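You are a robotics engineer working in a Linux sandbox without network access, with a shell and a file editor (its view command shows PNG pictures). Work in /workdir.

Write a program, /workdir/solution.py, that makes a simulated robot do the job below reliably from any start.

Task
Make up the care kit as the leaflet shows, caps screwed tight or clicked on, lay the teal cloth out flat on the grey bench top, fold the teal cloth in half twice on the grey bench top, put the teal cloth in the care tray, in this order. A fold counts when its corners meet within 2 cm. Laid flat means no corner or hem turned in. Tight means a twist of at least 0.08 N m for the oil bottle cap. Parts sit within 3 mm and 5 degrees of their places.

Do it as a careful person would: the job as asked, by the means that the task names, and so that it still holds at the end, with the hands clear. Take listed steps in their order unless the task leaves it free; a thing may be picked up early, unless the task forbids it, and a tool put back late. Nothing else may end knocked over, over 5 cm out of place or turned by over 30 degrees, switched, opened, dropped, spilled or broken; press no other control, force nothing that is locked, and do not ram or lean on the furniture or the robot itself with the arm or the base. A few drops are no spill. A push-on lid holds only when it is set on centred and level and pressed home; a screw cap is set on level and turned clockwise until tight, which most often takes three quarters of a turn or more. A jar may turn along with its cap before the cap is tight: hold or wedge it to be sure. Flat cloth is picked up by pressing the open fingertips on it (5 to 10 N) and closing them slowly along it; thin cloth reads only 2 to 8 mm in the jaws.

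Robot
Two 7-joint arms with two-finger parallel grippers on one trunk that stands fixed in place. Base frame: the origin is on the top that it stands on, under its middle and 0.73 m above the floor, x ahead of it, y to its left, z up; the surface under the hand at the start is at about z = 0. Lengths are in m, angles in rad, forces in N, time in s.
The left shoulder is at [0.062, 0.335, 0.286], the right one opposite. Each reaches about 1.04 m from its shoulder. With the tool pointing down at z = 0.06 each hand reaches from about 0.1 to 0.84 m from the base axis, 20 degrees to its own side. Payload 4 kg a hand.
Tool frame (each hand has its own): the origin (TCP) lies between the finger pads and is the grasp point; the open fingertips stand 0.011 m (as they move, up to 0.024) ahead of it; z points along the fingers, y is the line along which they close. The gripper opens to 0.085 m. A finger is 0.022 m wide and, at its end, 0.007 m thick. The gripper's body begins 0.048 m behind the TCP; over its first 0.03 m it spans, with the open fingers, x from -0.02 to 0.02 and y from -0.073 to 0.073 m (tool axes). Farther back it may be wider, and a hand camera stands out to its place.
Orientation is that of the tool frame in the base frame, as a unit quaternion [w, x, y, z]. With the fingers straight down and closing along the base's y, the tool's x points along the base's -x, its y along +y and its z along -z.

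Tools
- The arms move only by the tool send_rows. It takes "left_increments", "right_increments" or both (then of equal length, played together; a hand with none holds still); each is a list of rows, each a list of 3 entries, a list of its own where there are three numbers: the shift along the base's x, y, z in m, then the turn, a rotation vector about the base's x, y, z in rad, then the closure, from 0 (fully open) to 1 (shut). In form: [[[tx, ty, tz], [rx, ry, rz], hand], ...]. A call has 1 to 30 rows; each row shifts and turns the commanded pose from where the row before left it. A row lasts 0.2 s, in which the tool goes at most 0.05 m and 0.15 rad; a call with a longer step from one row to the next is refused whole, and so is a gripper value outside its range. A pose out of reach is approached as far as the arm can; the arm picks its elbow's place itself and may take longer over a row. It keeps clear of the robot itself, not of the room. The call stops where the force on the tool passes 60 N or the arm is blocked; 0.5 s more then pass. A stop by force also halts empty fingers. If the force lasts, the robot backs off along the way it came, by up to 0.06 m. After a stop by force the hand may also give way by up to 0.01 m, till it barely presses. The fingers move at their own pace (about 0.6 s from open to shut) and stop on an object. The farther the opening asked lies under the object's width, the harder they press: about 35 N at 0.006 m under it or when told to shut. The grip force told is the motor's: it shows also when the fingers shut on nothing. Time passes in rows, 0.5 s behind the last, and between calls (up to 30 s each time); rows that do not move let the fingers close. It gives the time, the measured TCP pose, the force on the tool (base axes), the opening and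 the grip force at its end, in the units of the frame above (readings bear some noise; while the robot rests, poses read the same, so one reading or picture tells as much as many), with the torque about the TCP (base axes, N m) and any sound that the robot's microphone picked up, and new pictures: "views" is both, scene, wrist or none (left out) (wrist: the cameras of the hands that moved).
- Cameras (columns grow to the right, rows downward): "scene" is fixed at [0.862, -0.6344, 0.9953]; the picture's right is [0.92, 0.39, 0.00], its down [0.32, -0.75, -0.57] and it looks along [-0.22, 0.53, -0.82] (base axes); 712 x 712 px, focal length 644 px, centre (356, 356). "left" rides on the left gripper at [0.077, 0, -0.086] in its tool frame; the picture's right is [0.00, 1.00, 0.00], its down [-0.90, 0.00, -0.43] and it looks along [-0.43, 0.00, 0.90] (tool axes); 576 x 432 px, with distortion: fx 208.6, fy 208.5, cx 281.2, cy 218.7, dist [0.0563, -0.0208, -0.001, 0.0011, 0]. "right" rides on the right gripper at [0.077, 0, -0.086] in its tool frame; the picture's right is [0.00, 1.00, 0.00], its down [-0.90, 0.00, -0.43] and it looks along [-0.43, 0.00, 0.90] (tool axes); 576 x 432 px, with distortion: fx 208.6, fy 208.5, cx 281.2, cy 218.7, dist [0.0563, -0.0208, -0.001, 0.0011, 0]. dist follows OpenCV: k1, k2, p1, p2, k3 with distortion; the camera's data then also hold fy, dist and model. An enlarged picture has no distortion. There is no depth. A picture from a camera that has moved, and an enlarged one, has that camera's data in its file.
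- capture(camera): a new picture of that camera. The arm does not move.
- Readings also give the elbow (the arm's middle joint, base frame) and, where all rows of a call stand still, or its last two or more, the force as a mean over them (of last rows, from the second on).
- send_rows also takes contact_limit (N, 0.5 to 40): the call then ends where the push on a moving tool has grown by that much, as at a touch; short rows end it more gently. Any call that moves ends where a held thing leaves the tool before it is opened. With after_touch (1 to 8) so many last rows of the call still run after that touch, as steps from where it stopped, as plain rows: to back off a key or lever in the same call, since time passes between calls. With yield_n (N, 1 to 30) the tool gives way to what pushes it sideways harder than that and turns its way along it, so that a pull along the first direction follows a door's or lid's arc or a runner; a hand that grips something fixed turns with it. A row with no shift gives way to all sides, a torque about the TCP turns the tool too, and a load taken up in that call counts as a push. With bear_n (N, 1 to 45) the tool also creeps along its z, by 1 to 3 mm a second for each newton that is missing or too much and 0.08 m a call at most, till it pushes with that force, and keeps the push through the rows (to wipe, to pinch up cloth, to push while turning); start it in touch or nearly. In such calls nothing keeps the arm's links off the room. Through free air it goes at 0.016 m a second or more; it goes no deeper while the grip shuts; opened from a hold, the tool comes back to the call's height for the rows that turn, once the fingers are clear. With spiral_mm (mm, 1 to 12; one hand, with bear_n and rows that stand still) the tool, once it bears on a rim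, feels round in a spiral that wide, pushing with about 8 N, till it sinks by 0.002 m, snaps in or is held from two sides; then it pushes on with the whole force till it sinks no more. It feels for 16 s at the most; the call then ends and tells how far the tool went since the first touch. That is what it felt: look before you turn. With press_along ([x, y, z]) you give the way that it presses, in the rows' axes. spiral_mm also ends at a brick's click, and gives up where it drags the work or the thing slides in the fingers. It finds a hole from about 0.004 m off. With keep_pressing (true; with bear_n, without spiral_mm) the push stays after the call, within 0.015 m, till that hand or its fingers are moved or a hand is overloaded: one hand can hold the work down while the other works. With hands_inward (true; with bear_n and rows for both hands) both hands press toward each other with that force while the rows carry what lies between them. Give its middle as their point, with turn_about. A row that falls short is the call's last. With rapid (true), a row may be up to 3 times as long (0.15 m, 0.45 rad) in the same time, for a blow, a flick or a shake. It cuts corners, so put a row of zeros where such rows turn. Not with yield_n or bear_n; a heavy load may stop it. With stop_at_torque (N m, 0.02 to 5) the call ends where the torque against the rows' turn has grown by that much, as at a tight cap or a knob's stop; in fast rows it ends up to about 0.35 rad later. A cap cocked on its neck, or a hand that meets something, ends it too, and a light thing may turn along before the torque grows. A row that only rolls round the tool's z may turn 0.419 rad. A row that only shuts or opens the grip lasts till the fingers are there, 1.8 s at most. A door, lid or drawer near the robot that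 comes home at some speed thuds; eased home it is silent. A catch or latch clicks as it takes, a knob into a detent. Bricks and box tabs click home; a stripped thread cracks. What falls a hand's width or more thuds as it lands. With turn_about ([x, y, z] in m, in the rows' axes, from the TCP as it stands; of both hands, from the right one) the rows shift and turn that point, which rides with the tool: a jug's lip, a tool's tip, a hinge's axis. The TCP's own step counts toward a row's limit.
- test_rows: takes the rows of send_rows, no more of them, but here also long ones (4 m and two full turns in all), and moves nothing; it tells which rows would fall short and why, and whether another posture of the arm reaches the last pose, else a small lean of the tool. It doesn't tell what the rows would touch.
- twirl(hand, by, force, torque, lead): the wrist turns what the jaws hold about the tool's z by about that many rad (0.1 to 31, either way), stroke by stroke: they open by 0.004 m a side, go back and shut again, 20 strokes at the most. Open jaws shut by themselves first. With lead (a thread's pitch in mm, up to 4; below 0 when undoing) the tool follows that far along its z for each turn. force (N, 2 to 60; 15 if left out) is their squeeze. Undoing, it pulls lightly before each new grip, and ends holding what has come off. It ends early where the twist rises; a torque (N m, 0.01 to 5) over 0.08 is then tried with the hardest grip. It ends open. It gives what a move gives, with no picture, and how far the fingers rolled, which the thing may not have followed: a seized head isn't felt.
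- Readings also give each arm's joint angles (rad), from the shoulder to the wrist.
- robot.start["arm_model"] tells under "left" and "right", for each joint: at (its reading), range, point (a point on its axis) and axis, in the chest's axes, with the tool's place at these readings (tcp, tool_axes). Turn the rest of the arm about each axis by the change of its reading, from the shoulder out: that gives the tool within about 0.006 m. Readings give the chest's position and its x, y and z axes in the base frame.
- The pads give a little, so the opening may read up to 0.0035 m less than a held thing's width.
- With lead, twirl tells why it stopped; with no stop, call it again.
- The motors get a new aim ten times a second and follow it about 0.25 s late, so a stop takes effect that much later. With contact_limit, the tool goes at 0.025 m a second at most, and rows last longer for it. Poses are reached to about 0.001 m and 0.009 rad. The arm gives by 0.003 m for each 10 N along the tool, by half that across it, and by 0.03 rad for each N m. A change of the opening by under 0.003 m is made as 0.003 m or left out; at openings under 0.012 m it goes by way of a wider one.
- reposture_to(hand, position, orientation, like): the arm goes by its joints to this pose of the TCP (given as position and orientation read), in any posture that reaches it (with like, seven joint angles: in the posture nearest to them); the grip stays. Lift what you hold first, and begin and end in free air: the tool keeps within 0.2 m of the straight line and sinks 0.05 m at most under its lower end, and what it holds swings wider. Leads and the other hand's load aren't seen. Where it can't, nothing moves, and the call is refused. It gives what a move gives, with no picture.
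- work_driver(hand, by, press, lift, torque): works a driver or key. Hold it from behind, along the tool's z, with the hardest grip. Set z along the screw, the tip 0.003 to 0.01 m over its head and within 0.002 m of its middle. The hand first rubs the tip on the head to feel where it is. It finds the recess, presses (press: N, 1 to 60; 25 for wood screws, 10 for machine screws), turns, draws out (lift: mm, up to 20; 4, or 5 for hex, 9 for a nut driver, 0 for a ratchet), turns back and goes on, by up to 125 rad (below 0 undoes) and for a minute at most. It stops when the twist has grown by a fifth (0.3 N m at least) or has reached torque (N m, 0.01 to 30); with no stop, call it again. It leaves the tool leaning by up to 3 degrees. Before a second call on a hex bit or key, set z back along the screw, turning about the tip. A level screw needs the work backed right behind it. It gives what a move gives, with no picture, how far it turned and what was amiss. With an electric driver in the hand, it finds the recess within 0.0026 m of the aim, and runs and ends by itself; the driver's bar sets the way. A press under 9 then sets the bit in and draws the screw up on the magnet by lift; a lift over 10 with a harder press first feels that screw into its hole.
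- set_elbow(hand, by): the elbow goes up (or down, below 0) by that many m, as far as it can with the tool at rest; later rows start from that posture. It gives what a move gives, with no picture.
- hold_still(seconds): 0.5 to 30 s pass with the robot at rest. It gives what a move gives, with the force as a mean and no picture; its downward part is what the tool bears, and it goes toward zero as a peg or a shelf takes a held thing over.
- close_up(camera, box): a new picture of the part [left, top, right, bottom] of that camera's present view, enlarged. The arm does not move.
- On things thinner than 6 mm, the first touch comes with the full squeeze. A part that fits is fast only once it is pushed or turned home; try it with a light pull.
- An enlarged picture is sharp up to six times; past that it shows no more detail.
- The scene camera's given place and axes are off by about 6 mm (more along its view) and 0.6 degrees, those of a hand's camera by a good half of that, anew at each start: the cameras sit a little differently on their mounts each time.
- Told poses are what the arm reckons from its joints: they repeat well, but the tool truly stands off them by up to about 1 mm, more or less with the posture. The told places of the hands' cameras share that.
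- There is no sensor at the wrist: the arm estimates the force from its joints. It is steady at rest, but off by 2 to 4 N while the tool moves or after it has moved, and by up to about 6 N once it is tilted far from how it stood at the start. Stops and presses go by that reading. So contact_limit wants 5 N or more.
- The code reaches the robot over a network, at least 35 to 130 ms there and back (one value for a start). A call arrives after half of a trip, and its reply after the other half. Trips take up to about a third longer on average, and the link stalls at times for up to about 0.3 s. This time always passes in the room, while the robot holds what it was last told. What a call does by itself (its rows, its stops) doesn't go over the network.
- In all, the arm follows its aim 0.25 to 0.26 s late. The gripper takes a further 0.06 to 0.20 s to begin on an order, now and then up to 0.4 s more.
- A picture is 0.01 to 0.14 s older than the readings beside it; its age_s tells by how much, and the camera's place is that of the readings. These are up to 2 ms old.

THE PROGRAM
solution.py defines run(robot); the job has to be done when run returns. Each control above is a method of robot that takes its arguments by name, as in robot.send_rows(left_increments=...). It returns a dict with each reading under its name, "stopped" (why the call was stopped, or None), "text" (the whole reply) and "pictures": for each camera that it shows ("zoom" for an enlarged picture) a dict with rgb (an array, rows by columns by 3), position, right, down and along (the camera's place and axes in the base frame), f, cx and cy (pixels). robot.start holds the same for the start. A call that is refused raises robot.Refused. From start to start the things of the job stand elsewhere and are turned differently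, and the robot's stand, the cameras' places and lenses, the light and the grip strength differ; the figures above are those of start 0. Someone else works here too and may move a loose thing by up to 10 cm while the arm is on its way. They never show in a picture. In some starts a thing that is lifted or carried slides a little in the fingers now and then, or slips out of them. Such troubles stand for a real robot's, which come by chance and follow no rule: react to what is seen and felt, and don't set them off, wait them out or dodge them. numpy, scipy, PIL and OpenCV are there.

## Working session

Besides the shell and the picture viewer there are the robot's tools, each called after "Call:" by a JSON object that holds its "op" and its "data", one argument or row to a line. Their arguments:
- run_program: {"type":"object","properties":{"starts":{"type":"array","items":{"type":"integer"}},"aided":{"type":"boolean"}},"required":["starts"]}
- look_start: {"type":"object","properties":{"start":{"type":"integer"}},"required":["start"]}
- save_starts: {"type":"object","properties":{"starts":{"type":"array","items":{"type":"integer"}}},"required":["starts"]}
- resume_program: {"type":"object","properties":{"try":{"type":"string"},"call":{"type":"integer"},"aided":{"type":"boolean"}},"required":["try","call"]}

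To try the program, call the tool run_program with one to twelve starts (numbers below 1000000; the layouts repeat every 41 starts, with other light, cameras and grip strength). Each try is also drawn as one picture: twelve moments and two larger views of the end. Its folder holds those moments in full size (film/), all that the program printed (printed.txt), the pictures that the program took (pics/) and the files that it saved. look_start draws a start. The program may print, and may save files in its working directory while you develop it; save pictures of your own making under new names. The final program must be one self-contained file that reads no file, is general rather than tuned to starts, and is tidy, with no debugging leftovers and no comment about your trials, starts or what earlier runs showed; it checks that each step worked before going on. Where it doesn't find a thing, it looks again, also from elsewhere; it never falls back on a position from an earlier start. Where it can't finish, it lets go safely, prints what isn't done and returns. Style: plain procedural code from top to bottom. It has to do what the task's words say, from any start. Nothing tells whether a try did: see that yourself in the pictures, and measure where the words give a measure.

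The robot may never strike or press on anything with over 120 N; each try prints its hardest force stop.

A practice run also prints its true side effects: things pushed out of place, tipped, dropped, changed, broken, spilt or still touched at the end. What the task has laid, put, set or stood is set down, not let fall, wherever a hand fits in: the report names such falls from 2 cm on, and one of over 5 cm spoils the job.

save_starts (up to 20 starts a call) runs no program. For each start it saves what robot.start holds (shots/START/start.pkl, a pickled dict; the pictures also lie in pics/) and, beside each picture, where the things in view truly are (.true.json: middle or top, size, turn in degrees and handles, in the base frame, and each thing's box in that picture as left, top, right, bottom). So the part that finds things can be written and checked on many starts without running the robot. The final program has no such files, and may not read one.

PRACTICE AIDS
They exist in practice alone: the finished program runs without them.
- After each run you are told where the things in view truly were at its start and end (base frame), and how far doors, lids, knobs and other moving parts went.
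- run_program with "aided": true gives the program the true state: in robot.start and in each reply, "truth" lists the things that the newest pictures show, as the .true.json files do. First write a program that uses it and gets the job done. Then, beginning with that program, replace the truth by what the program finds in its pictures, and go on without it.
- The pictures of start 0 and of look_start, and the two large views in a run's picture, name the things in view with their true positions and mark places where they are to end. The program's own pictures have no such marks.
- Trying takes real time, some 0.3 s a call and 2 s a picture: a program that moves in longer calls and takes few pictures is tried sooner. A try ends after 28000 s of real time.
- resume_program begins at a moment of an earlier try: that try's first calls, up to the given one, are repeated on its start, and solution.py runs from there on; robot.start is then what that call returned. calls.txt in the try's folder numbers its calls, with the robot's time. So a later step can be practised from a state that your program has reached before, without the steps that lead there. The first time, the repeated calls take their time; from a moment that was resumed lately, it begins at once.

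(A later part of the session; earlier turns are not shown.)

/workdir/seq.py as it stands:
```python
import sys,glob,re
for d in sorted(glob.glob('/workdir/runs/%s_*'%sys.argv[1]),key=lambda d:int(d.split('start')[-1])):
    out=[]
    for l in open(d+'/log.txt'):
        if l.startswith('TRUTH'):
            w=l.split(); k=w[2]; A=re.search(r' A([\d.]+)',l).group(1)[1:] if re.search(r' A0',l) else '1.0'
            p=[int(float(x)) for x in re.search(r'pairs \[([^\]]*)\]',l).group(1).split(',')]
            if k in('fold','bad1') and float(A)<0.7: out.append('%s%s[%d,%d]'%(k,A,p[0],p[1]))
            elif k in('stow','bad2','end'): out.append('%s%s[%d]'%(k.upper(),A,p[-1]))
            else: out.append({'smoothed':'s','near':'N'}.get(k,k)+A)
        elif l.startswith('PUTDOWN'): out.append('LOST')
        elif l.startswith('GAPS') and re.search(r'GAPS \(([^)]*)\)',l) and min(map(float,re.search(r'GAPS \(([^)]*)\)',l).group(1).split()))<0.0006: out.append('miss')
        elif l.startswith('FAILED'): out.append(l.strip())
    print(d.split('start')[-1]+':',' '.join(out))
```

```bash
cd /workdir && cp -r src tmp/src_035 && python3 seq.py 035; for s in 0 1 2 3 7 8 9 11 13 15 19 25; do echo "== $s"; grep -E "^(TRUTH [0-9]+ (flat|fold1|fold2|end|missed)|FOLDED|NEAR|GAPS .*\(\[|FAILED|WAYSIN)" runs/035_start$s/log.txt | grep -v "^GAPS" | cut -c1-260; done
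```

```text
0: ends.24 scr.32 hem.39 scr.82 N.94 s.95 s.96 s.98 s.98 s.98 flat.98 slid1.95 fold1.50 slid2.50 slid2.50 fold2.26 slid4.25 slid4.25 END.24[21] one.25
1: one.17 ends.30 hem.28 scr.40 N.96 s.96 s.96 s.97 flat.97 slid1.94 slid1.93 slid1.93 fold1.50 slid2.50 slid2.50 slid2.49 fold2.28 slid4.28 END.27[156] one.28 ends.37
2: ends.18 ends.23 hem.42 scr.72 N.92 s.96 s.97 s.98 s.98 s.98 flat.98 slid1.97 slid1.96 fold1.50 slid2.50 slid2.50 fold2.26 slid4.25 END.24[18] one.24 ends.26
3: ends.20 scr.37 N.95 s.96 s.97 s.97 s.98 flat.98 slid1.97 fold1.50 slid2.50 slid2.50 fold2.26 slid4.26 END.25[21] one.26 ends.32 scr.37 one.28
7: ends.22 scr.29 hem.40 scr.88 N.95 scr.95 N.95 s.97 s.98 s.98 flat.98 slid1.97 slid1.97 fold1.51 slid2.51 slid2.51 fold2.26 slid4.27 slid4.27 slid4.27 slid4.27 END.29[119] one.30
8: one.18 ends.36 scr.37 hem.46 miss scr.46 N.98 s.99 s.98 s.99 s.99 flat.99 slid1.97 fold1.50 slid2.50 slid2.49 fold2.24 slid4.24 slid4.24 END.23[13] one.24 one.24
9: ends.20 miss ends.24 ends.24 hem.30 scr.81 scr.89 N.96 s.98 s.99 s.99 s.99 s1.0 flat1.0 slid1.98 fold1.49 slid2.50 slid2.50 slid2.50 slid2.50 fold2.24 slid4.25 slid4.25 END.25[27] one.25
11: ends.21 scr.36 scr.65 N.96 s.97 s.97 s.97 s.98 flat.98 slid1.97 fold1.51 slid2.53 slid2.53 fold2.27 slid4.26 slid4.26 END.26[150] one.27 ends.31 hem.36
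13: one.16 ends.26 hem.59 scr.67 N.93 hem.93 N.96 scr.96 N.92 scr.92 N.92 scr.92 N.94 scr.94 N.90 s.93 s.92 s.92 s.92 scr.92 one.91
15: ends.21 hem.27 scr.58 LOST scr.52 hem.76 N.83 scr.83 N.94 s.97 s.98 s.99 s.99 s.99 scr.99 N.96 s.97 s.98 s.98 s.99 s.99 flat.99 slid1.99 fold1.50 slid2.50 slid2.50 slid2.49 fold2.26 slid4.26 END.25[24] one.26
19: ends.21 ends.22 scr.27 scr.26 hem.48 scr.67 N.92 s.93 s.93 s.94 s.94 scr.94 N.92 scr.92 N.89 s.89 s.88 s.90 s.91 s.90 scr.90
25: ends.22 hem.33 scr.42 hem.78 scr.82 scr.89 N.97 scr.97 N.94 scr.94 N.91 scr.91 N.97 scr.97 N.94 scr.94
== 0
TRUTH 0 ends A0.24 0.24 0.058 pairs [51.0, 86.0, 110.0, 156.0, 207.0, 244.0] ((0.54 -0.124 0.001) (0.534 -0.014 0.001) (0.412 0.083 0.011) (0.575 -0.045 0.001))
TRUTH 0 flat A0.98 0.98 0.01 pairs [289.0, 291.0, 291.0, 295.0, 405.0, 420.0] ((0.39 0.104 0.008) (0.681 0.106 0.001) (0.695 -0.185 0.001) (0.4 -0.185 0.004))
NEAR [[0.4599, 0.0673, 0.0], [0.4673, -0.2185, 0.0]] [[-0.0014, -0.0044, 0.0], [0.005, -0.0007, 0.0]]
TRUTH 0 fold1 A0.50 0.5 0.022 pairs [10.0, 13.0, 285.0, 287.0, 290.0, 292.0] ((0.463 0.068 0.005) (0.455 0.063 0.008) (0.455 -0.224 0.003) (0.468 -0.222 0.003))
FOLDED 0.4966 [-0.0029, -0.0006, 0.0005, 0.0041] 0.0049 [0.0049, 0.0042, 0.0026, 0.0018]
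NEAR [[0.4666, 0.0488, 0.0], [0.4778, -0.096, 0.0]] [[0.0088, 0.0046, 0.0], [0.0073, 0.0011, 0.0]]
TRUTH 0 fold2 A0.26 0.27 0.029 pairs [7.0, 12.0, 13.0, 17.0, 18.0, 18.0] ((0.473 -0.083 0.001) (0.479 -0.093 0.001) (0.478 -0.1 0.003) (0.489 -0.086 0.006))
FOLDED 0.2557 [-0.0037, 0.0016, 0.0046, 0.007] 0.0052 [0.0038, 0.0029, 0.0059, 0.0058]
WAYSIN ((-1.1 (0.55 0.55) -0.131 0.0065 0.0388 0.0) (-0.97 (0.42 0.55) -0.131 0.0065 0.026 0.0))
TRUTH 0 end A0.24 0.25 0.041 pairs [8.0, 13.0, 16.0, 18.0, 18.0, 21.0] ((0.636 0.204 0.033) (0.652 0.207 0.034) (0.655 0.207 0.041) (0.647 0.218 0.029))
FOLDED 0.2413 [-0.0059, -0.0034, 0.0009, 0.0021] 0.0109 [0.0028, 0.0143, 0.0004, 0.0073]
== 1
TRUTH 1 ends A0.30 0.3 0.049 pairs [47.0, 180.0, 189.0, 205.0, 207.0, 227.0] ((0.552 -0.288 0.001) (0.573 -0.246 0.001) (0.637 -0.078 0.001) (0.436 -0.116 0.002))
TRUTH 1 flat A0.97 0.95 0.011 pairs [279.0, 286.0, 288.0, 297.0, 395.0, 418.0] ((0.362 -0.175 0.001) (0.65 -0.161 0.001) (0.641 0.136 0.001) (0.357 0.104 0.01))
NEAR [[0.478, 0.0168, 0.0], [0.4661, -0.2578, 0.0]] [[0.0058, -0.0033, 0.0], [-0.0057, 0.0064, 0.0]]
TRUTH 1 fold1 A0.50 0.5 0.021 pairs [16.0, 34.0, 266.0, 274.0, 280.0, 286.0] ((0.463 -0.261 0.001) (0.494 -0.274 0.006) (0.469 0.004 0.021) (0.478 0.012 0.011))
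FOLDED 0.5042 [-0.0075, 0.0056, 0.0014, 0.0065] 0.0124 [0.0054, 0.0074, 0.0116, 0.0052]
NEAR [[0.4727, 0.0081, 0.0], [0.504, -0.1368, 0.0]] [[0.0103, 0.0025, 0.0], [0.0121, -0.0017, 0.0]]
TRUTH 1 fold2 A0.28 0.28 0.03 pairs [19.0, 20.0, 36.0, 119.0, 134.0, 148.0] ((0.511 -0.146 0.026) (0.495 0.0 0.006) (0.506 -0.133 0.011) (0.494 -0.119 0.009))
FOLDED 0.2763 [-0.0168, 0.0052, 0.0138, 0.0326] 0.011 [0.0077, 0.015, 0.0044, 0.0002]
WAYSIN ((1.7214 (0.55 0.65) 0.0545 -0.0028 0.0388 0.0) (1.8214 (0.55 0.55) 0.0545 -0.0028 0.028 0.0))
TRUTH 1 end A0.27 0.27 0.043 pairs [15.0, 77.0, 81.0, 124.0, 144.0, 156.0] ((0.606 0.21 0.015) (0.452 0.235 0.007) (0.593 0.208 0.008) (0.567 0.281 0.009))
FOLDED 0.2669 [-0.0253, -0.0001, 0.0082, 0.0397] 0.0139 [0.0071, 0.0065, 0.0034, 0.0039]
TRUTH 1 ends A0.37 0.36 0.031 pairs [9.0, 114.0, 145.0, 149.0, 244.0, 247.0] ((0.522 -0.251 0.001) (0.53 -0.251 0.004) (0.615 -0.134 0.001) (0.609 -0.02 0.001))
== 2
TRUTH 2 ends A0.18 0.19 0.061 pairs [40.0, 90.0, 93.0, 158.0, 178.0, 240.0] ((0.606 -0.1 0.001) (0.588 -0.012 0.002) (0.482 0.105 0.001) (0.61 -0.014 0.035))
TRUTH 2 ends A0.23 0.25 0.04 pairs [62.0, 101.0, 127.0, 171.0, 227.0, 265.0] ((0.466 -0.221 0.001) (0.5 -0.169 0.007) (0.406 0.037 0.001) (0.457 -0.05 0.001))
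TRUTH 2 flat A0.98 0.96 0.009 pairs [286.0, 291.0, 292.0, 295.0, 407.0, 417.0] ((0.385 0.107 0.005) (0.391 -0.179 0.003) (0.682 -0.171 0.001) (0.68 0.121 0.001))
NEAR [[0.4668, 0.0521, 0.0], [0.469, -0.2357, 0.0]] [[0.0024, -0.0004, 0.0], [0.0016, -0.0, 0.0]]
TRUTH 2 fold1 A0.50 0.5 0.016 pairs [9.0, 14.0, 287.0, 287.0, 291.0, 291.0] ((0.467 0.052 0.003) (0.469 -0.235 0.001) (0.46 -0.235 0.002) (0.454 0.056 0.006))
FOLDED 0.4982 [-0.0011, -0.0009, -0.0001, 0.0011] 0.005 [0.002, 0.001, 0.0028, 0.0017]
NEAR [[0.4641, 0.0408, 0.0], [0.478, -0.1042, 0.0]] [[0.0135, 0.0069, 0.0], [0.0111, 0.0071, 0.0]]
TRUTH 2 fold2 A0.26 0.26 0.023 pairs [8.0, 10.0, 12.0, 12.0, 12.0, 16.0] ((0.474 -0.085 0.002) (0.481 -0.094 0.007) (0.474 -0.101 0.001) (0.47 -0.094 0.003))
FOLDED 0.2574 [-0.0011, -0.0008, 0.0024, 0.0081] 0.0051 [0.0011, 0.0037, 0.0031, 0.0057]
WAYSIN ((-0.7083 (0.55 0.55) 0.0184 0.005 0.0381 0.0899) (-0.5783 (0.42 0.55) 0.0184 0.005 0.0255 0.0899))
TRUTH 2 end A0.24 0.24 0.035 pairs [6.0, 10.0, 15.0, 16.0, 18.0, 18.0] ((0.641 0.238 0.024) (0.653 0.251 0.025) (0.655 0.235 0.027) (0.649 0.234 0.028))
FOLDED 0.2372 [-0.0105, -0.0025, -0.0004, 0.0003] 0.0072 [0.0027, 0.0081, 0.002, 0.0079]
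TRUTH 2 ends A0.26 0.27 0.04 pairs [50.0, 75.0, 117.0, 156.0, 170.0, 200.0] ((0.537 -0.094 0.024) (0.555 0.074 0.002) (0.591 0.009 0.01) (0.5 -0.118 0.001))
== 3
TRUTH 3 ends A0.20 0.21 0.067 pairs [58.0, 117.0, 122.0, 136.0, 180.0, 242.0] ((0.542 -0.131 0.004) (0.509 -0.019 0.001) (0.405 0.068 0.001) (0.566 -0.012 0.011))
TRUTH 3 flat A0.98 0.97 0.008 pairs [286.0, 290.0, 290.0, 296.0, 403.0, 419.0] ((0.682 -0.178 0.003) (0.392 -0.17 0.001) (0.388 0.12 0.002) (0.674 0.118 0.001))
NEAR [[0.4617, 0.0629, 0.0], [0.4834, -0.2227, 0.0]] [[-0.0061, -0.009, 0.0], [0.017, -0.0044, 0.0]]
TRUTH 3 fold1 A0.50 0.5 0.021 pairs [10.0, 13.0, 281.0, 287.0, 291.0, 297.0] ((0.492 -0.231 0.007) (0.481 -0.226 0.001) (0.46 0.064 0.001) (0.461 0.054 0.004))
FOLDED 0.4962 [-0.0034, -0.0017, -0.0001, 0.007] 0.0067 [0.0074, 0.0009, 0.0086, 0.0021]
NEAR [[0.4692, 0.0362, 0.0], [0.4698, -0.1025, 0.0]] [[0.0108, 0.0006, 0.0], [0.008, 0.0009, 0.0]]
TRUTH 3 fold2 A0.26 0.26 0.025 pairs [8.0, 10.0, 11.0, 11.0, 18.0, 21.0] ((0.458 -0.108 0.002) (0.475 -0.112 0.007) (0.469 -0.105 0.001) (0.479 -0.106 0.003))
FOLDED 0.2591 [-0.0088, 0.0044, 0.006, 0.0107] 0.0052 [0.0017, 0.0058, 0.0069, 0.004]
WAYSIN ((-0.4946 (0.55 0.55) 0.1405 0.0053 0.0441 0.2648) (-0.3646 (0.42 0.55) 0.1405 0.0053 0.0323 0.2648))
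TRUTH 3 end A0.25 0.26 0.026 pairs [7.0, 10.0, 12.0, 12.0, 18.0, 21.0] ((0.696 0.236 0.009) (0.695 0.254 0.013) (0.691 0.244 0.007) (0.691 0.256 0.008))
FOLDED 0.2475 [-0.0052, 0.0005, 0.0015, 0.0037] 0.0093 [0.0056, 0.0021, 0.0124, 0.0044]
TRUTH 3 ends A0.32 0.32 0.045 pairs [74.0, 78.0, 105.0, 105.0, 131.0, 183.0] ((0.531 -0.042 0.004) (0.579 0.051 0.001) (0.595 -0.078 0.015) (0.496 -0.112 0.01))
== 7
TRUTH 7 ends A0.22 0.23 0.052 pairs [51.0, 102.0, 124.0, 170.0, 198.0, 256.0] ((0.541 -0.095 0.001) (0.521 0.005 0.002) (0.387 0.109 0.001) (0.567 0.026 0.01))
TRUTH 7 flat A0.98 0.97 0.007 pairs [288.0, 290.0, 293.0, 293.0, 411.0, 412.0] ((0.392 -0.169 0.005) (0.393 0.119 0.001) (0.686 0.12 0.001) (0.685 -0.17 0.001))
NEAR [[0.4697, 0.0563, 0.0], [0.4696, -0.2377, 0.0]] [[0.0041, -0.0011, 0.0], [0.0035, -0.0057, 0.0]]
TRUTH 7 fold1 A0.51 0.51 0.019 pairs [11.0, 20.0, 277.0, 277.0, 289.0, 290.0] ((0.467 -0.232 0.004) (0.469 0.058 0.001) (0.454 0.045 0.003) (0.467 -0.231 0.015))
FOLDED 0.5088 [-0.0024, 0.0062, 0.0026, 0.0058] 0.0084 [0.0036, 0.012, 0.0101, 0.001]
NEAR [[0.4557, 0.0454, 0.0], [0.4733, -0.0999, 0.0]] [[0.0036, 0.0003, 0.0], [0.0053, -0.0016, 0.0]]
TRUTH 7 fold2 A0.26 0.28 0.022 pairs [9.0, 13.0, 14.0, 17.0, 29.0, 30.0] ((0.487 -0.106 0.009) (0.466 -0.088 0.001) (0.486 -0.11 0.001) (0.476 -0.102 0.001))
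FOLDED 0.2629 [-0.0037, 0.0041, 0.0087, 0.0094] 0.0089 [0.0014, 0.0109, 0.0063, 0.0073]
WAYSIN ((-0.2943 (0.65 0.65) -0.0015 0.001 0.0632 0.0) (-0.1943 (0.55 0.65) -0.0015 0.001 0.0526 0.0))
TRUTH 7 end A0.29 0.29 0.077 pairs [13.0, 65.0, 91.0, 95.0, 116.0, 119.0] ((0.635 0.234 0.013) (0.563 0.325 0.007) (0.545 0.263 0.007) (0.628 0.225 0.007))
FOLDED 0.288 [-0.0091, -0.0039, 0.0217, 0.0572] 0.0098 [0.0177, 0.0006, 0.0102, 0.0033]
== 8
TRUTH 8 ends A0.36 0.36 0.044 pairs [41.0, 161.0, 166.0, 177.0, 207.0, 332.0] ((0.546 -0.431 0.006) (0.54 -0.265 0.001) (0.619 -0.107 0.013) (0.501 -0.277 0.001))
TRUTH 8 flat A0.99 0.98 0.006 pairs [291.0, 293.0, 293.0, 297.0, 412.0, 418.0] ((0.673 -0.305 0.001) (0.383 -0.284 0.001) (0.401 0.012 0.001) (0.693 -0.013 0.001))
NEAR [[0.4703, -0.0102, 0.0], [0.4712, -0.3013, 0.0]] [[0.0076, -0.0009, 0.0], [0.0054, 0.0011, 0.0]]
TRUTH 8 fold1 A0.50 0.5 0.011 pairs [2.0, 6.0, 289.0, 290.0, 293.0, 294.0] ((0.47 -0.302 0.003) (0.471 -0.303 0.001) (0.471 -0.009 0.001) (0.471 -0.013 0.005))
FOLDED 0.4968 [-0.0023, -0.0015, 0.0013, 0.0018] 0.0024 [0.0013, 0.0027, 0.0014, 0.0016]
NEAR [[0.4635, 0.018, 0.0], [0.4696, -0.1294, 0.0]] [[0.0024, 0.0001, 0.0], [0.0033, -0.0013, 0.0]]
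TRUTH 8 fold2 A0.24 0.24 0.024 pairs [6.0, 7.0, 11.0, 12.0, 17.0, 17.0] ((0.461 -0.127 0.01) (0.459 -0.122 0.015) (0.468 -0.127 0.001) (0.472 -0.127 0.005))
FOLDED 0.2375 [-0.009, -0.0073, -0.0023, 0.0046] 0.0057 [0.0022, 0.0019, 0.0033, 0.003]
WAYSIN ((-1.07 (0.42 0.65) -1.031 0.0032 0.0265 0.0) (-0.97 (0.42 0.55) -1.031 0.0075 0.0155 0.0))
TRUTH 8 end A0.23 0.24 0.038 pairs [4.0, 8.0, 8.0, 8.0, 12.0, 13.0] ((0.541 0.084 0.016) (0.538 0.079 0.022) (0.535 0.086 0.011) (0.543 0.086 0.013))
FOLDED 0.2284 [-0.0103, -0.0093, -0.0032, -0.0023] 0.0021 [0.0024, 0.0004, 0.0013, 0.002]
== 9
TRUTH 9 ends A0.20 0.21 0.066 pairs [57.0, 100.0, 106.0, 142.0, 186.0, 242.0] ((0.533 -0.102 0.001) (0.51 0.001 0.001) (0.423 0.113 0.001) (0.561 -0.009 0.024))
TRUTH 9 ends A0.24 0.25 0.047 pairs [99.0, 102.0, 104.0, 117.0, 190.0, 201.0] ((0.521 -0.071 0.001) (0.471 0.015 0.001) (0.425 0.106 0.001) (0.588 0.008 0.001))
TRUTH 9 ends A0.24 0.25 0.044 pairs [103.0, 107.0, 132.0, 143.0, 178.0, 209.0] ((0.458 -0.173 0.001) (0.415 -0.079 0.001) (0.39 0.025 0.001) (0.546 -0.06 0.003))
TRUTH 9 flat A1.00 0.98 0.006 pairs [291.0, 291.0, 292.0, 293.0, 407.0, 418.0] ((0.389 -0.17 0.002) (0.399 0.121 0.001) (0.691 0.119 0.001) (0.68 -0.174 0.003))
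NEAR [[0.468, 0.0432, 0.0], [0.4708, -0.249, 0.0]] [[0.0039, -0.0006, 0.0], [0.0078, -0.003, 0.0]]
TRUTH 9 fold1 A0.49 0.49 0.015 pairs [8.0, 25.0, 275.0, 279.0, 289.0, 292.0] ((0.471 -0.247 0.001) (0.468 0.045 0.001) (0.451 0.031 0.013) (0.466 -0.244 0.006))
FOLDED 0.488 [-0.0078, -0.0008, -0.0047, 0.0083] 0.0037 [0.0021, 0.0053, 0.0004, 0.001]
NEAR [[0.465, 0.0262, 0.0], [0.4834, -0.1271, 0.0]] [[0.0093, 0.0027, 0.0], [0.007, -0.0035, 0.0]]
TRUTH 9 fold2 A0.24 0.25 0.029 pairs [4.0, 4.0, 5.0, 16.0, 17.0, 19.0] ((0.464 -0.087 0.009) (0.456 -0.075 0.001) (0.462 -0.091 0.009) (0.459 -0.089 0.01))
FOLDED 0.245 [-0.0063, -0.0022, 0.0006, 0.0023] 0.0069 [0.0018, 0.0032, 0.0051, 0.0092]
WAYSIN ((-0.7031 (0.55 0.55) 0.025 0.0059 0.0371 0.1098) (-0.5731 (0.42 0.55) 0.025 0.0059 0.0247 0.1098))
TRUTH 9 end A0.25 0.25 0.025 pairs [6.0, 11.0, 16.0, 16.0, 19.0, 27.0] ((0.677 0.232 0.02) (0.667 0.21 0.007) (0.679 0.218 0.013) (0.674 0.214 0.014))
FOLDED 0.2456 [-0.0064, -0.0001, 0.0014, 0.0015] 0.005 [0.0041, 0.0019, 0.0066, 0.0027]
== 11
TRUTH 11 ends A0.21 0.22 0.053 pairs [47.0, 98.0, 113.0, 121.0, 137.0, 231.0] ((0.571 -0.115 0.001) (0.532 -0.025 0.003) (0.434 0.071 0.001) (0.485 -0.03 0.001))
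TRUTH 11 flat A0.98 0.98 0.006 pairs [289.0, 291.0, 292.0, 293.0, 408.0, 416.0] ((0.396 -0.178 0.005) (0.391 0.115 0.001) (0.682 0.124 0.001) (0.688 -0.165 0.001))
NEAR [[0.4656, 0.0568, 0.0], [0.468, -0.2349, 0.0]] [[0.002, -0.0016, 0.0], [0.0045, -0.0021, 0.0]]
TRUTH 11 fold1 A0.51 0.51 0.018 pairs [20.0, 25.0, 281.0, 288.0, 288.0, 296.0] ((0.468 -0.23 0.003) (0.464 0.058 0.001) (0.441 0.05 0.006) (0.45 -0.238 0.002))
FOLDED 0.513 [0.0012, 0.0052, -0.0006, 0.0044] 0.0054 [0.0046, 0.0016, 0.0028, 0.0036]
NEAR [[0.4717, 0.051, 0.0], [0.4849, -0.1104, 0.0]] [[0.0183, 0.0006, 0.0], [0.0169, -0.0016, 0.0]]
TRUTH 11 fold2 A0.27 0.28 0.023 pairs [12.0, 18.0, 20.0, 23.0, 24.0, 32.0] ((0.494 -0.092 0.007) (0.478 -0.077 0.001) (0.486 -0.108 0.004) (0.477 -0.101 0.002))
FOLDED 0.2686 [-0.0014, 0.0018, 0.011, 0.0122] 0.0053 [0.0012, 0.0056, 0.0067, 0.0067]
WAYSIN ((-0.9397 (0.65 0.65) -0.0223 0.0023 0.0593 0.0) (-0.8397 (0.55 0.65) -0.0223 0.0023 0.0488 0.0))
TRUTH 11 end A0.26 0.27 0.038 pairs [8.0, 14.0, 22.0, 129.0, 143.0, 150.0] ((0.642 0.247 0.016) (0.58 0.36 0.007) (0.645 0.233 0.017) (0.644 0.225 0.019))
FOLDED 0.2593 [-0.0069, -0.0056, 0.0113, 0.0166] 0.0116 [0.0159, 0.0006, 0.0004, 0.0033]
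TRUTH 11 ends A0.31 0.3 0.04 pairs [55.0, 59.0, 78.0, 81.0, 89.0, 117.0] ((0.541 -0.004 0.005) (0.55 -0.081 0.001) (0.502 -0.114 0.011) (0.492 -0.026 0.015))
== 13
TRUTH 13 ends A0.26 0.26 0.049 pairs [61.0, 67.0, 147.0, 160.0, 192.0, 196.0] ((0.535 -0.344 0.001) (0.558 -0.287 0.001) (0.506 -0.15 0.001) (0.444 -0.175 0.003))
== 15
TRUTH 15 ends A0.21 0.22 0.062 pairs [65.0, 102.0, 105.0, 120.0, 146.0, 223.0] ((0.546 -0.096 0.004) (0.536 0.005 0.001) (0.411 0.081 0.001) (0.477 -0.018 0.017))
TRUTH 15 flat A0.99 0.98 0.017 pairs [287.0, 287.0, 288.0, 288.0, 395.0, 418.0] ((0.401 -0.184 0.001) (0.687 -0.165 0.017) (0.684 0.123 0.001) (0.397 0.103 0.009))
NEAR [[0.469, 0.0448, 0.0], [0.4715, -0.2391, 0.0]] [[0.003, -0.0041, 0.0], [0.0025, 0.0013, 0.0]]
TRUTH 15 fold1 A0.50 0.49 0.016 pairs [7.0, 16.0, 283.0, 285.0, 288.0, 289.0] ((0.469 -0.24 0.001) (0.485 -0.241 0.001) (0.466 0.043 0.004) (0.47 0.048 0.006))
FOLDED 0.5004 [-0.0036, 0.0019, -0.0043, 0.0099] 0.0039 [0.0036, 0.0033, 0.0043, 0.0026]
NEAR [[0.4678, 0.0408, 0.0], [0.4755, -0.0999, 0.0]] [[0.0086, 0.0016, 0.0], [-0.0, 0.0043, 0.0]]
TRUTH 15 fold2 A0.26 0.26 0.022 pairs [5.0, 10.0, 13.0, 13.0, 17.0, 21.0] ((0.48 -0.106 0.012) (0.475 -0.086 0.011) (0.479 -0.101 0.003) (0.476 -0.097 0.004))
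FOLDED 0.2589 [-0.0023, 0.0034, 0.0039, 0.006] 0.003 [0.0037, 0.0041, 0.0033, 0.0018]
WAYSIN ((-0.7282 (0.55 0.55) -0.0334 0.004 0.0353 0.0599) (-0.6357 (0.65 0.65) -0.0334 0.0023 0.0564 0.0))
TRUTH 15 end A0.25 0.25 0.036 pairs [5.0, 17.0, 17.0, 21.0, 23.0, 24.0] ((0.675 0.217 0.023) (0.654 0.205 0.024) (0.665 0.203 0.011) (0.661 0.205 0.009))
FOLDED 0.2488 [-0.005, -0.0034, 0.0051, 0.0061] 0.0087 [0.0025, 0.0052, 0.0097, 0.0065]
== 19
TRUTH 19 ends A0.21 0.22 0.054 pairs [56.0, 101.0, 102.0, 144.0, 163.0, 242.0] ((0.561 -0.107 0.003) (0.548 -0.007 0.001) (0.413 0.085 0.001) (0.501 -0.027 0.025))
TRUTH 19 ends A0.22 0.23 0.051 pairs [80.0, 105.0, 110.0, 170.0, 211.0, 257.0] ((0.462 -0.271 0.002) (0.504 -0.203 0.004) (0.393 -0.023 0.001) (0.464 -0.101 0.001))
== 25
TRUTH 25 ends A0.22 0.23 0.054 pairs [77.0, 104.0, 116.0, 122.0, 155.0, 235.0] ((0.602 -0.055 0.002) (0.595 0.049 0.001) (0.47 0.14 0.001) (0.519 0.035 0.001))
```

```bash
cd /workdir && for s in 11 9 8; do echo "== $s"; awk '/TRUTH [0-9]+ flat/{p=1} p' runs/035_start$s/log.txt | grep -E "^(TRUTH|EDGE|CLAMP|GAPS|STAGE|FOLD |NEAR)" | awk '/TRUTH [0-9]+ end/{print; exit} {print}' | cut -c1-300; done
```

```text
== 11
TRUTH 11 flat A0.98 0.98 0.006 pairs [289.0, 291.0, 292.0, 293.0, 408.0, 416.0] ((0.396 -0.178 0.005) (0.391 0.115 0.001) (0.682 0.124 0.001) (0.688 -0.165 0.001))
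EDGE [0.7565, -0.0837, 0.0] [[0.3929, 0.1138, 0.0], [0.3952, -0.1794, 0.0]] [[0.682, 0.1225, 0.0], [0.6885, -0.1648, 0.0]] [-0.057, -0.0505] [-0.073, -0.0695]
TRUTH 11 slid1 A0.97 0.98 0.006 pairs [288.0, 291.0, 291.0, 292.0, 409.0, 413.0] ((0.464 -0.231 0.005) (0.463 0.06 0.001) (0.754 0.063 -0.005) (0.756 -0.225 -0.003))
EDGE [0.7565, -0.0833, 0.0] [[0.4636, 0.0584, 0.0], [0.4635, -0.2328, 0.0]] [[0.7517, 0.0612, 0.0], [0.7551, -0.2254, 0.0]] [0.0127, 0.0151] [-0.0033, -0.0029]
CLAMP [[0.7545, 0.0445, 0.003], [0.7565, -0.2052, 0.003]] (0.676 0.6947)
GAPS (0.0017 0.0017) ([-0.5, -4.0, 6.6] [1.1, 1.9, 1.5])
STAGE clamped 23 ((471 -231 5) (466 57 1) (759 52 24) (751 -223 20)) (275 281 288 294 400 404)
FOLD [[0.7545, 0.0445, 0.003], [0.7565, -0.2052, 0.003]] [[0.4699, 0.0374, 0.013], [0.4711, -0.2098, 0.013]] (0.011 0.011)
NEAR [[0.4656, 0.0568, 0.0], [0.468, -0.2349, 0.0]] [[0.002, -0.0016, 0.0], [0.0045, -0.0021, 0.0]]
STAGE hang 25 ((470 -231 6) (466 57 1) (580 54 143) (582 -228 143)) (177 182 282 288 335 339)
STAGE laid 26 ((466 -229 2) (465 58 1) (469 46 30) (479 -228 33)) (32 34 274 276 287 288)
TRUTH 11 fold1 A0.51 0.51 0.018 pairs [20.0, 25.0, 281.0, 288.0, 288.0, 296.0] ((0.468 -0.23 0.003) (0.464 0.058 0.001) (0.441 0.05 0.006) (0.45 -0.238 0.002))
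EDGE [0.7585, -0.0134, 0.0] [[0.5908, 0.0635, 0.0], [0.4433, 0.0521, 0.0]] [[0.5978, -0.2374, 0.0], [0.451, -0.238, 0.0]] [-0.1412, -0.288] [-0.1582, -0.31]
TRUTH 11 slid2 A0.53 0.54 0.017 pairs [21.0, 33.0, 283.0, 290.0, 291.0, 300.0] ((0.69 -0.069 0.002) (0.399 -0.082 0.001) (0.41 -0.112 0.007) (0.699 -0.088 0.001))
EDGE [0.7585, -0.0145, 0.0] [[0.3905, 0.0451, 0.0], [0.4071, -0.1133, 0.0]] [[0.6904, 0.0605, 0.0], [0.6982, -0.0882, 0.0]] [-0.0486, -0.0408] [-0.0656, -0.0628]
TRUTH 11 slid2 A0.53 0.54 0.015 pairs [20.0, 33.0, 286.0, 290.0, 291.0, 297.0] ((0.753 -0.069 -0.002) (0.462 -0.076 0.001) (0.47 -0.108 0.005) (0.759 -0.088 -0.004))
EDGE [0.7585, -0.015, 0.0] [[0.4534, 0.0503, 0.0], [0.4681, -0.1088, 0.0]] [[0.756, 0.0615, 0.0], [0.7574, -0.0884, 0.0]] [0.017, 0.0184] [-0.0, -0.0036]
CLAMP [[0.7545, 0.0415, 0.003], [0.7565, -0.0673, 0.003]] (0.6731 0.6935)
GAPS (0.002 0.0017) ([0.0, -2.8, 2.9] [0.7, -0.3, 1.3])
STAGE clamped 31 ((754 -69 4) (478 -77 1) (487 -108 6) (759 -84 20)) (22 33 270 273 276 282)
FOLD [[0.7545, 0.0415, 0.003], [0.7565, -0.0673, 0.003]] [[0.4639, 0.0293, 0.015], [0.478, -0.0858, 0.015]] (0.013 0.013)
NEAR [[0.4717, 0.051, 0.0], [0.4849, -0.1104, 0.0]] [[0.0183, 0.0006, 0.0], [0.0169, -0.0016, 0.0]]
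STAGE hang 33 ((586 -76 133) (478 -77 1) (487 -109 5) (586 -95 145)) (22 33 165 171 172 181)
STAGE laid 34 ((494 -85 19) (478 -77 1) (488 -109 7) (498 -99 35)) (22 25 27 31 34 45)
TRUTH 11 fold2 A0.27 0.28 0.023 pairs [12.0, 18.0, 20.0, 23.0, 24.0, 32.0] ((0.494 -0.092 0.007) (0.478 -0.077 0.001) (0.486 -0.108 0.004) (0.477 -0.101 0.002))
EDGE [0.762, -0.0126, 0.0] [[0.6113, 0.0636, 0.0], [0.4657, 0.0431, 0.0]] [[0.6218, -0.0948, 0.0], [0.4768, -0.1021, 0.0]] [-0.1172, -0.2622] [-0.1362, -0.2892]
TRUTH 11 slid4 A0.26 0.27 0.019 pairs [20.0, 21.0, 23.0, 24.0, 26.0, 30.0] ((0.759 -0.066 0.0) (0.742 -0.083 0.0) (0.759 -0.075 -0.024) (0.764 -0.084 -0.006))
EDGE [0.762, -0.013, 0.0] [[0.6048, 0.0508, 0.0], [0.6113, -0.0886, 0.0]] [[0.7612, 0.0619, 0.0], [0.762, -0.084, 0.0]] [0.0189, 0.023] [0.0032, -0.004]
TRUTH 11 slid4 A0.26 0.27 0.02 pairs [20.0, 21.0, 23.0, 26.0, 26.0, 31.0] ((0.763 -0.066 -0.001) (0.745 -0.085 0.0) (0.761 -0.076 -0.025) (0.767 -0.085 -0.008))
EDGE [0.762, -0.0129, 0.0] [[0.6047, 0.046, 0.0], [0.6151, -0.0925, 0.0]] [[0.7607, 0.0622, 0.0], [0.7649, -0.0836, 0.0]] [0.0177, 0.0259] [0.0027, -0.0011]
CLAMP [[0.7545, 0.0414, 0.003], [0.7565, -0.0675, 0.003]] (0.6731 0.6935)
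GAPS (0.0025 0.0025) ([1.7, -7.3, 5.2] [-0.4, 4.4, 2.9])
STAGE clamped 39 ((764 -68 12) (746 -87 1) (770 -63 8) (766 -81 24)) (9 18 24 28 31 35)
STAGE hang 40 ((478 247 212) (529 375 35) (480 257 212) (478 235 223)) (10 16 25 218 224 240)
STAGE laid 41 ((635 241 29) (582 359 7) (642 246 24) (633 230 41)) (10 16 25 129 131 143)
TRUTH 11 end A0.26 0.27 0.038 pairs [8.0, 14.0, 22.0, 129.0, 143.0, 150.0] ((0.642 0.247 0.016) (0.58 0.36 0.007) (0.645 0.233 0.017) (0.644 0.225 0.019))
== 9
TRUTH 9 flat A1.00 0.98 0.006 pairs [291.0, 291.0, 292.0, 293.0, 407.0, 418.0] ((0.389 -0.17 0.002) (0.399 0.121 0.001) (0.691 0.119 0.001) (0.68 -0.174 0.003))
EDGE [0.7565, -0.097, 0.0] [[0.3985, 0.1191, 0.0], [0.3883, -0.171, 0.0]] [[0.6899, 0.1184, 0.0], [0.6805, -0.1755, 0.0]] [-0.0491, -0.0585] [-0.0651, -0.0775]
TRUTH 9 slid1 A0.98 0.99 0.007 pairs [285.0, 290.0, 293.0, 294.0, 409.0, 412.0] ((0.463 -0.245 0.001) (0.465 0.045 0.001) (0.75 0.051 -0.012) (0.757 -0.242 -0.001))
EDGE [0.7565, -0.0977, 0.0] [[0.4641, 0.0438, 0.0], [0.463, -0.246, 0.0]] [[0.7534, 0.0521, 0.0], [0.7557, -0.2433, 0.0]] [0.0041, 0.0167] [-0.0016, -0.0023]
CLAMP [[0.7545, 0.0315, 0.003], [0.7565, -0.2235, 0.003]] (0.6742 0.6955)
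GAPS (0.0019 0.0016) ([0.3, -2.5, 2.0] [-1.5, 3.7, 4.2])
STAGE clamped 31 ((471 -247 2) (470 44 1) (756 29 4) (753 -236 18)) (265 283 286 291 397 398)
FOLD [[0.7545, 0.0315, 0.003], [0.7565, -0.2235, 0.003]] [[0.472, 0.0228, 0.013], [0.4711, -0.223, 0.013]] (0.011 0.011)
NEAR [[0.468, 0.0432, 0.0], [0.4708, -0.249, 0.0]] [[0.0039, -0.0006, 0.0], [0.0078, -0.003, 0.0]]
STAGE hang 33 ((472 -247 2) (470 44 1) (582 21 135) (582 -237 142)) (176 178 258 291 319 334)
STAGE laid 34 ((472 -246 3) (468 45 1) (472 21 12) (481 -238 30)) (27 30 260 267 285 291)
TRUTH 9 fold1 A0.49 0.49 0.015 pairs [8.0, 25.0, 275.0, 279.0, 289.0, 292.0] ((0.471 -0.247 0.001) (0.468 0.045 0.001) (0.451 0.031 0.013) (0.466 -0.244 0.006))
EDGE [0.7585, -0.0209, 0.0] [[0.5973, 0.049, 0.0], [0.4495, 0.0352, 0.0]] [[0.6068, -0.2538, 0.0], [0.4651, -0.2484, 0.0]] [-0.1322, -0.2739] [-0.1492, -0.2959]
TRUTH 9 slid2 A0.50 0.5 0.015 pairs [8.0, 24.0, 282.0, 284.0, 294.0, 297.0] ((0.697 -0.085 0.001) (0.401 -0.105 0.001) (0.415 -0.12 0.013) (0.695 -0.092 0.005))
EDGE [0.7585, -0.0242, 0.0] [[0.3905, 0.0233, 0.0], [0.4098, -0.1243, 0.0]] [[0.6897, 0.055, 0.0], [0.6954, -0.0933, 0.0]] [-0.052, -0.0436] [-0.0663, -0.0656]
TRUTH 9 slid2 A0.50 0.5 0.015 pairs [8.0, 24.0, 281.0, 284.0, 293.0, 295.0] ((0.742 -0.088 0.001) (0.447 -0.103 0.001) (0.46 -0.119 0.013) (0.74 -0.095 0.005))
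EDGE [0.7585, -0.0244, 0.0] [[0.4362, 0.0255, 0.0], [0.4549, -0.1217, 0.0]] [[0.7362, 0.0517, 0.0], [0.7415, -0.097, 0.0]] [-0.0028, 0.0025] [-0.0198, -0.0195]
TRUTH 9 slid2 A0.50 0.5 0.015 pairs [9.0, 24.0, 280.0, 283.0, 292.0, 295.0] ((0.759 -0.087 -0.004) (0.465 -0.104 0.001) (0.478 -0.12 0.013) (0.757 -0.094 0.001))
EDGE [0.7585, -0.0249, 0.0] [[0.4527, 0.0239, 0.0], [0.4743, -0.1238, 0.0]] [[0.754, 0.0535, 0.0], [0.7567, -0.0963, 0.0]] [0.015, 0.0177] [-0.002, -0.0043]
TRUTH 9 slid2 A0.50 0.5 0.015 pairs [9.0, 24.0, 282.0, 284.0, 293.0, 295.0] ((0.762 -0.087 -0.007) (0.468 -0.104 0.001) (0.481 -0.12 0.013) (0.761 -0.094 -0.001))
EDGE [0.7585, -0.024, 0.0] [[0.4557, 0.0235, 0.0], [0.4764, -0.1236, 0.0]] [[0.7567, 0.0529, 0.0], [0.7596, -0.0952, 0.0]] [0.0177, 0.0206] [0.0007, -0.0014]
CLAMP [[0.7545, 0.0311, 0.003], [0.7565, -0.0747, 0.003]] (0.6743 0.6936)
GAPS (0.0019 0.0019) ([0.2, -2.0, 3.7] [-0.8, 3.9, 5.9])
STAGE clamped 41 ((762 -82 16) (475 -104 1) (489 -119 12) (759 -90 23)) (11 23 272 276 285 288)
FOLD [[0.7545, 0.0311, 0.003], [0.7565, -0.0747, 0.003]] [[0.4669, 0.0025, 0.015], [0.4885, -0.1006, 0.015]] (0.013 0.013)
NEAR [[0.465, 0.0262, 0.0], [0.4834, -0.1271, 0.0]] [[0.0093, 0.0027, 0.0], [0.007, -0.0035, 0.0]]
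STAGE hang 43 ((591 -94 143) (475 -104 1) (489 -119 12) (591 -106 143)) (12 23 167 168 183 184)
STAGE laid 44 ((486 -107 27) (473 -103 1) (485 -121 11) (493 -116 34)) (13 21 24 25 29 41)
TRUTH 9 fold2 A0.24 0.25 0.029 pairs [4.0, 4.0, 5.0, 16.0, 17.0, 19.0] ((0.464 -0.087 0.009) (0.456 -0.075 0.001) (0.462 -0.091 0.009) (0.459 -0.089 0.01))
EDGE [0.762, -0.0199, 0.0] [[0.5946, 0.0451, 0.0], [0.4597, 0.0507, 0.0]] [[0.5968, -0.1056, 0.0], [0.4576, -0.0933, 0.0]] [-0.1422, -0.2814] [-0.1612, -0.3084]
TRUTH 9 slid4 A0.25 0.27 0.021 pairs [6.0, 10.0, 13.0, 15.0, 20.0, 23.0] ((0.757 -0.085 0.006) (0.742 -0.102 0.001) (0.76 -0.094 0.005) (0.756 -0.098 0.006))
EDGE [0.762, -0.022, 0.0] [[0.6111, 0.0422, 0.0], [0.6101, -0.0993, 0.0]] [[0.7598, 0.0448, 0.0], [0.7594, -0.0992, 0.0]] [0.0205, 0.0204] [0.0018, -0.0066]
TRUTH 9 slid4 A0.25 0.25 0.021 pairs [5.0, 10.0, 13.0, 16.0, 20.0, 23.0] ((0.764 -0.085 0.001) (0.749 -0.102 -0.002) (0.767 -0.094 -0.001) (0.764 -0.098 0.001))
EDGE [0.762, -0.0217, 0.0] [[0.6111, 0.0339, 0.0], [0.6186, -0.1081, 0.0]] [[0.7594, 0.0449, 0.0], [0.764, -0.0985, 0.0]] [0.019, 0.025] [0.0014, -0.002]
CLAMP [[0.7545, 0.0263, 0.003], [0.7565, -0.0817, 0.003]] (0.6749 0.6937)
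GAPS (0.0061 0.0029) ([0.7, -4.2, 4.4] [-0.7, 5.8, 8.0])
STAGE clamped 49 ((764 -87 18) (747 -96 20) (765 -91 20) (760 -95 24)) (5 8 11 14 19 19)
STAGE hang 50 ((515 234 212) (515 218 207) (517 233 218) (515 224 216)) (6 9 11 11 17 19)
STAGE laid 51 ((668 234 34) (652 225 37) (670 231 38) (662 228 42)) (5 9 12 12 19 19)
TRUTH 9 end A0.25 0.25 0.025 pairs [6.0, 11.0, 16.0, 16.0, 19.0, 27.0] ((0.677 0.232 0.02) (0.667 0.21 0.007) (0.679 0.218 0.013) (0.674 0.214 0.014))
== 8
TRUTH 8 flat A0.99 0.98 0.006 pairs [291.0, 293.0, 293.0, 297.0, 412.0, 418.0] ((0.673 -0.305 0.001) (0.383 -0.284 0.001) (0.401 0.012 0.001) (0.693 -0.013 0.001))
EDGE [0.7565, -0.1242, 0.0] [[0.3996, 0.0105, 0.0], [0.3833, -0.2839, 0.0]] [[0.6902, -0.0123, 0.0], [0.6711, -0.3039, 0.0]] [-0.0488, -0.0679] [-0.0648, -0.0869]
TRUTH 8 slid1 A0.97 0.98 0.006 pairs [287.0, 292.0, 293.0, 294.0, 409.0, 416.0] ((0.76 -0.302 -0.004) (0.466 -0.303 0.001) (0.464 -0.01 0.001) (0.756 -0.015 -0.006))
EDGE [0.7565, -0.1212, 0.0] [[0.4627, -0.0093, 0.0], [0.4658, -0.3024, 0.0]] [[0.7522, -0.0151, 0.0], [0.7556, -0.3013, 0.0]] [0.0132, 0.0166] [-0.0028, -0.0024]
CLAMP [[0.7545, -0.0286, 0.003], [0.7565, -0.2806, 0.003]] (0.6747 0.6949)
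GAPS (0.0016 0.0016) ([-3.1, -3.4, 0.6] [2.8, -1.1, 2.7])
STAGE clamped 25 ((759 -296 20) (471 -303 1) (471 -9 1) (756 -21 17)) (275 286 289 294 401 407)
FOLD [[0.7545, -0.0286, 0.003], [0.7565, -0.2806, 0.003]] [[0.4694, -0.0303, 0.013], [0.4739, -0.2794, 0.013]] (0.011 0.011)
NEAR [[0.4703, -0.0102, 0.0], [0.4712, -0.3013, 0.0]] [[0.0076, -0.0009, 0.0], [0.0054, 0.0011, 0.0]]
STAGE hang 27 ((582 -294 146) (471 -303 1) (471 -10 1) (581 -21 142)) (179 183 273 293 334 338)
STAGE laid 28 ((476 -292 32) (471 -303 1) (471 -9 2) (477 -23 26)) (28 33 269 281 285 294)
TRUTH 8 fold1 A0.50 0.5 0.011 pairs [2.0, 6.0, 289.0, 290.0, 293.0, 294.0] ((0.47 -0.302 0.003) (0.471 -0.303 0.001) (0.471 -0.009 0.001) (0.471 -0.013 0.005))
EDGE [0.7585, -0.0509, 0.0] [[0.6148, -0.0073, 0.0], [0.4698, -0.009, 0.0]] [[0.614, -0.3026, 0.0], [0.4683, -0.3035, 0.0]] [-0.125, -0.2707] [-0.142, -0.2927]
TRUTH 8 slid2 A0.50 0.5 0.011 pairs [2.0, 6.0, 291.0, 292.0, 295.0, 296.0] ((0.698 -0.093 0.003) (0.699 -0.092 0.001) (0.403 -0.099 0.001) (0.407 -0.1 0.005))
EDGE [0.7585, -0.0501, 0.0] [[0.398, 0.0465, 0.0], [0.4033, -0.1005, 0.0]] [[0.6946, 0.0521, 0.0], [0.6973, -0.092, 0.0]] [-0.0444, -0.0417] [-0.0614, -0.0637]
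TRUTH 8 slid2 A0.49 0.51 0.01 pairs [6.0, 7.0, 289.0, 289.0, 293.0, 294.0] ((0.76 -0.12 -0.004) (0.759 -0.119 -0.01) (0.466 -0.127 0.001) (0.471 -0.128 0.006))
EDGE [0.7585, -0.0496, 0.0] [[0.4611, 0.0179, 0.0], [0.4663, -0.128, 0.0]] [[0.7545, 0.0233, 0.0], [0.7587, -0.1197, 0.0]] [0.0155, 0.0184] [-0.0015, -0.0023]
CLAMP [[0.7545, 0.0044, 0.003], [0.7565, -0.0996, 0.003]] (0.6748 0.6944)
GAPS (0.0019 0.0019) ([-3.5, -6.1, 5.3] [2.2, 1.3, 2.4])
STAGE clamped 33 ((759 -116 25) (760 -112 22) (468 -127 1) (473 -127 6)) (5 7 287 288 292 293)
FOLD [[0.7545, 0.0044, 0.003], [0.7565, -0.0996, 0.003]] [[0.4701, -0.0031, 0.015], [0.4774, -0.105, 0.015]] (0.0069 0.013)
NEAR [[0.4635, 0.018, 0.0], [0.4696, -0.1294, 0.0]] [[0.0024, 0.0001, 0.0], [0.0033, -0.0013, 0.0]]
STAGE hang 35 ((585 -121 145) (585 -114 146) (468 -127 1) (473 -127 5)) (6 7 179 181 186 187)
STAGE laid 36 ((480 -119 38) (475 -113 35) (468 -127 3) (473 -127 7)) (6 8 31 33 36 38)
TRUTH 8 fold2 A0.24 0.24 0.024 pairs [6.0, 7.0, 11.0, 12.0, 17.0, 17.0] ((0.461 -0.127 0.01) (0.459 -0.122 0.015) (0.468 -0.127 0.001) (0.472 -0.127 0.005))
EDGE [0.762, -0.0492, 0.0] [[0.5933, 0.0249, 0.0], [0.452, 0.0145, 0.0]] [[0.6009, -0.1241, 0.0], [0.4586, -0.1251, 0.0]] [-0.1381, -0.2804] [-0.1571, -0.3074]
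TRUTH 8 slid4 A0.24 0.24 0.024 pairs [6.0, 9.0, 18.0, 23.0, 24.0, 27.0] ((0.771 -0.117 0.005) (0.768 -0.121 0.009) (0.763 -0.112 -0.016) (0.767 -0.107 -0.01))
EDGE [0.762, -0.0492, 0.0] [[0.6147, 0.0126, 0.0], [0.6309, -0.13, 0.0]] [[0.764, 0.02, 0.0], [0.7706, -0.122, 0.0]] [0.025, 0.0316] [0.006, 0.0046]
TRUTH 8 slid4 A0.24 0.25 0.024 pairs [5.0, 9.0, 20.0, 22.0, 26.0, 26.0] ((0.769 -0.116 0.004) (0.766 -0.124 0.007) (0.762 -0.112 -0.016) (0.763 -0.108 -0.013))
EDGE [0.762, -0.0506, 0.0] [[0.6117, 0.0109, 0.0], [0.628, -0.1305, 0.0]] [[0.7614, 0.0199, 0.0], [0.7677, -0.125, 0.0]] [0.0224, 0.0287] [0.0034, 0.0017]
CLAMP [[0.7545, -0.0006, 0.003], [0.7565, -0.0994, 0.003]] (0.6757 0.6944)
GAPS (0.0029 0.0032) ([-2.5, -3.0, 3.0] [2.5, -0.6, 2.9])
STAGE clamped 41 ((771 -111 20) (770 -117 26) (767 -105 11) (770 -103 11)) (4 9 12 12 19 21)
STAGE hang 42 ((476 223 218) (471 220 223) (481 225 208) (482 226 208)) (1 8 11 12 19 20)
STAGE laid 43 ((547 93 37) (545 90 43) (550 98 28) (551 98 27)) (1 7 11 12 18 19)
TRUTH 8 end A0.23 0.24 0.038 pairs [4.0, 8.0, 8.0, 8.0, 12.0, 13.0] ((0.541 0.084 0.016) (0.538 0.079 0.022) (0.535 0.086 0.011) (0.543 0.086 0.013))
```

```bash
cd /workdir && cat mm.py; python3 mm.py 035 480 11:25-28 8:27-30 9:33-36
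```

```text
import sys,glob,numpy as np,cv2
from PIL import Image
# mm.py RUN size start:a-b start:a,b ...   one row per arg
run=sys.argv[1]; size=int(sys.argv[2]); rows=[]
for arg in sys.argv[3:]:
    s,ids=arg.split(':'); d='/workdir/runs/%s_start%s'%(run,s); ks=[]
    for i in ids.split(','):
        if '-' in i: a,b=map(int,i.split('-')); ks+=list(range(a,b+1))
        else: ks.append(int(i))
    ims=[]
    for k in ks:
        try: im=np.array(Image.open(d+'/v%03d.png'%k).convert('RGB'))
        except Exception: continue
        im=np.clip(im*(120/max(np.median(im),1)),0,255).astype(np.uint8)
        f=size/max(im.shape[:2]); im=cv2.resize(im,None,fx=f,fy=f,interpolation=cv2.INTER_AREA)
        c=np.zeros((size,size,3),np.uint8); c[:im.shape[0],:im.shape[1]]=im[:size,:size]; cv2.putText(c,'%s:%d'%(s,k),(3,16),0,0.55,(255,255,0),2); ims.append(c)
    rows.append(ims)
n=max(map(len,rows))
Image.fromarray(np.vstack([np.hstack(r+[np.zeros_like(r[0])]*(n-len(r))) for r in rows])).save('/workdir/tmp/m.png')
```

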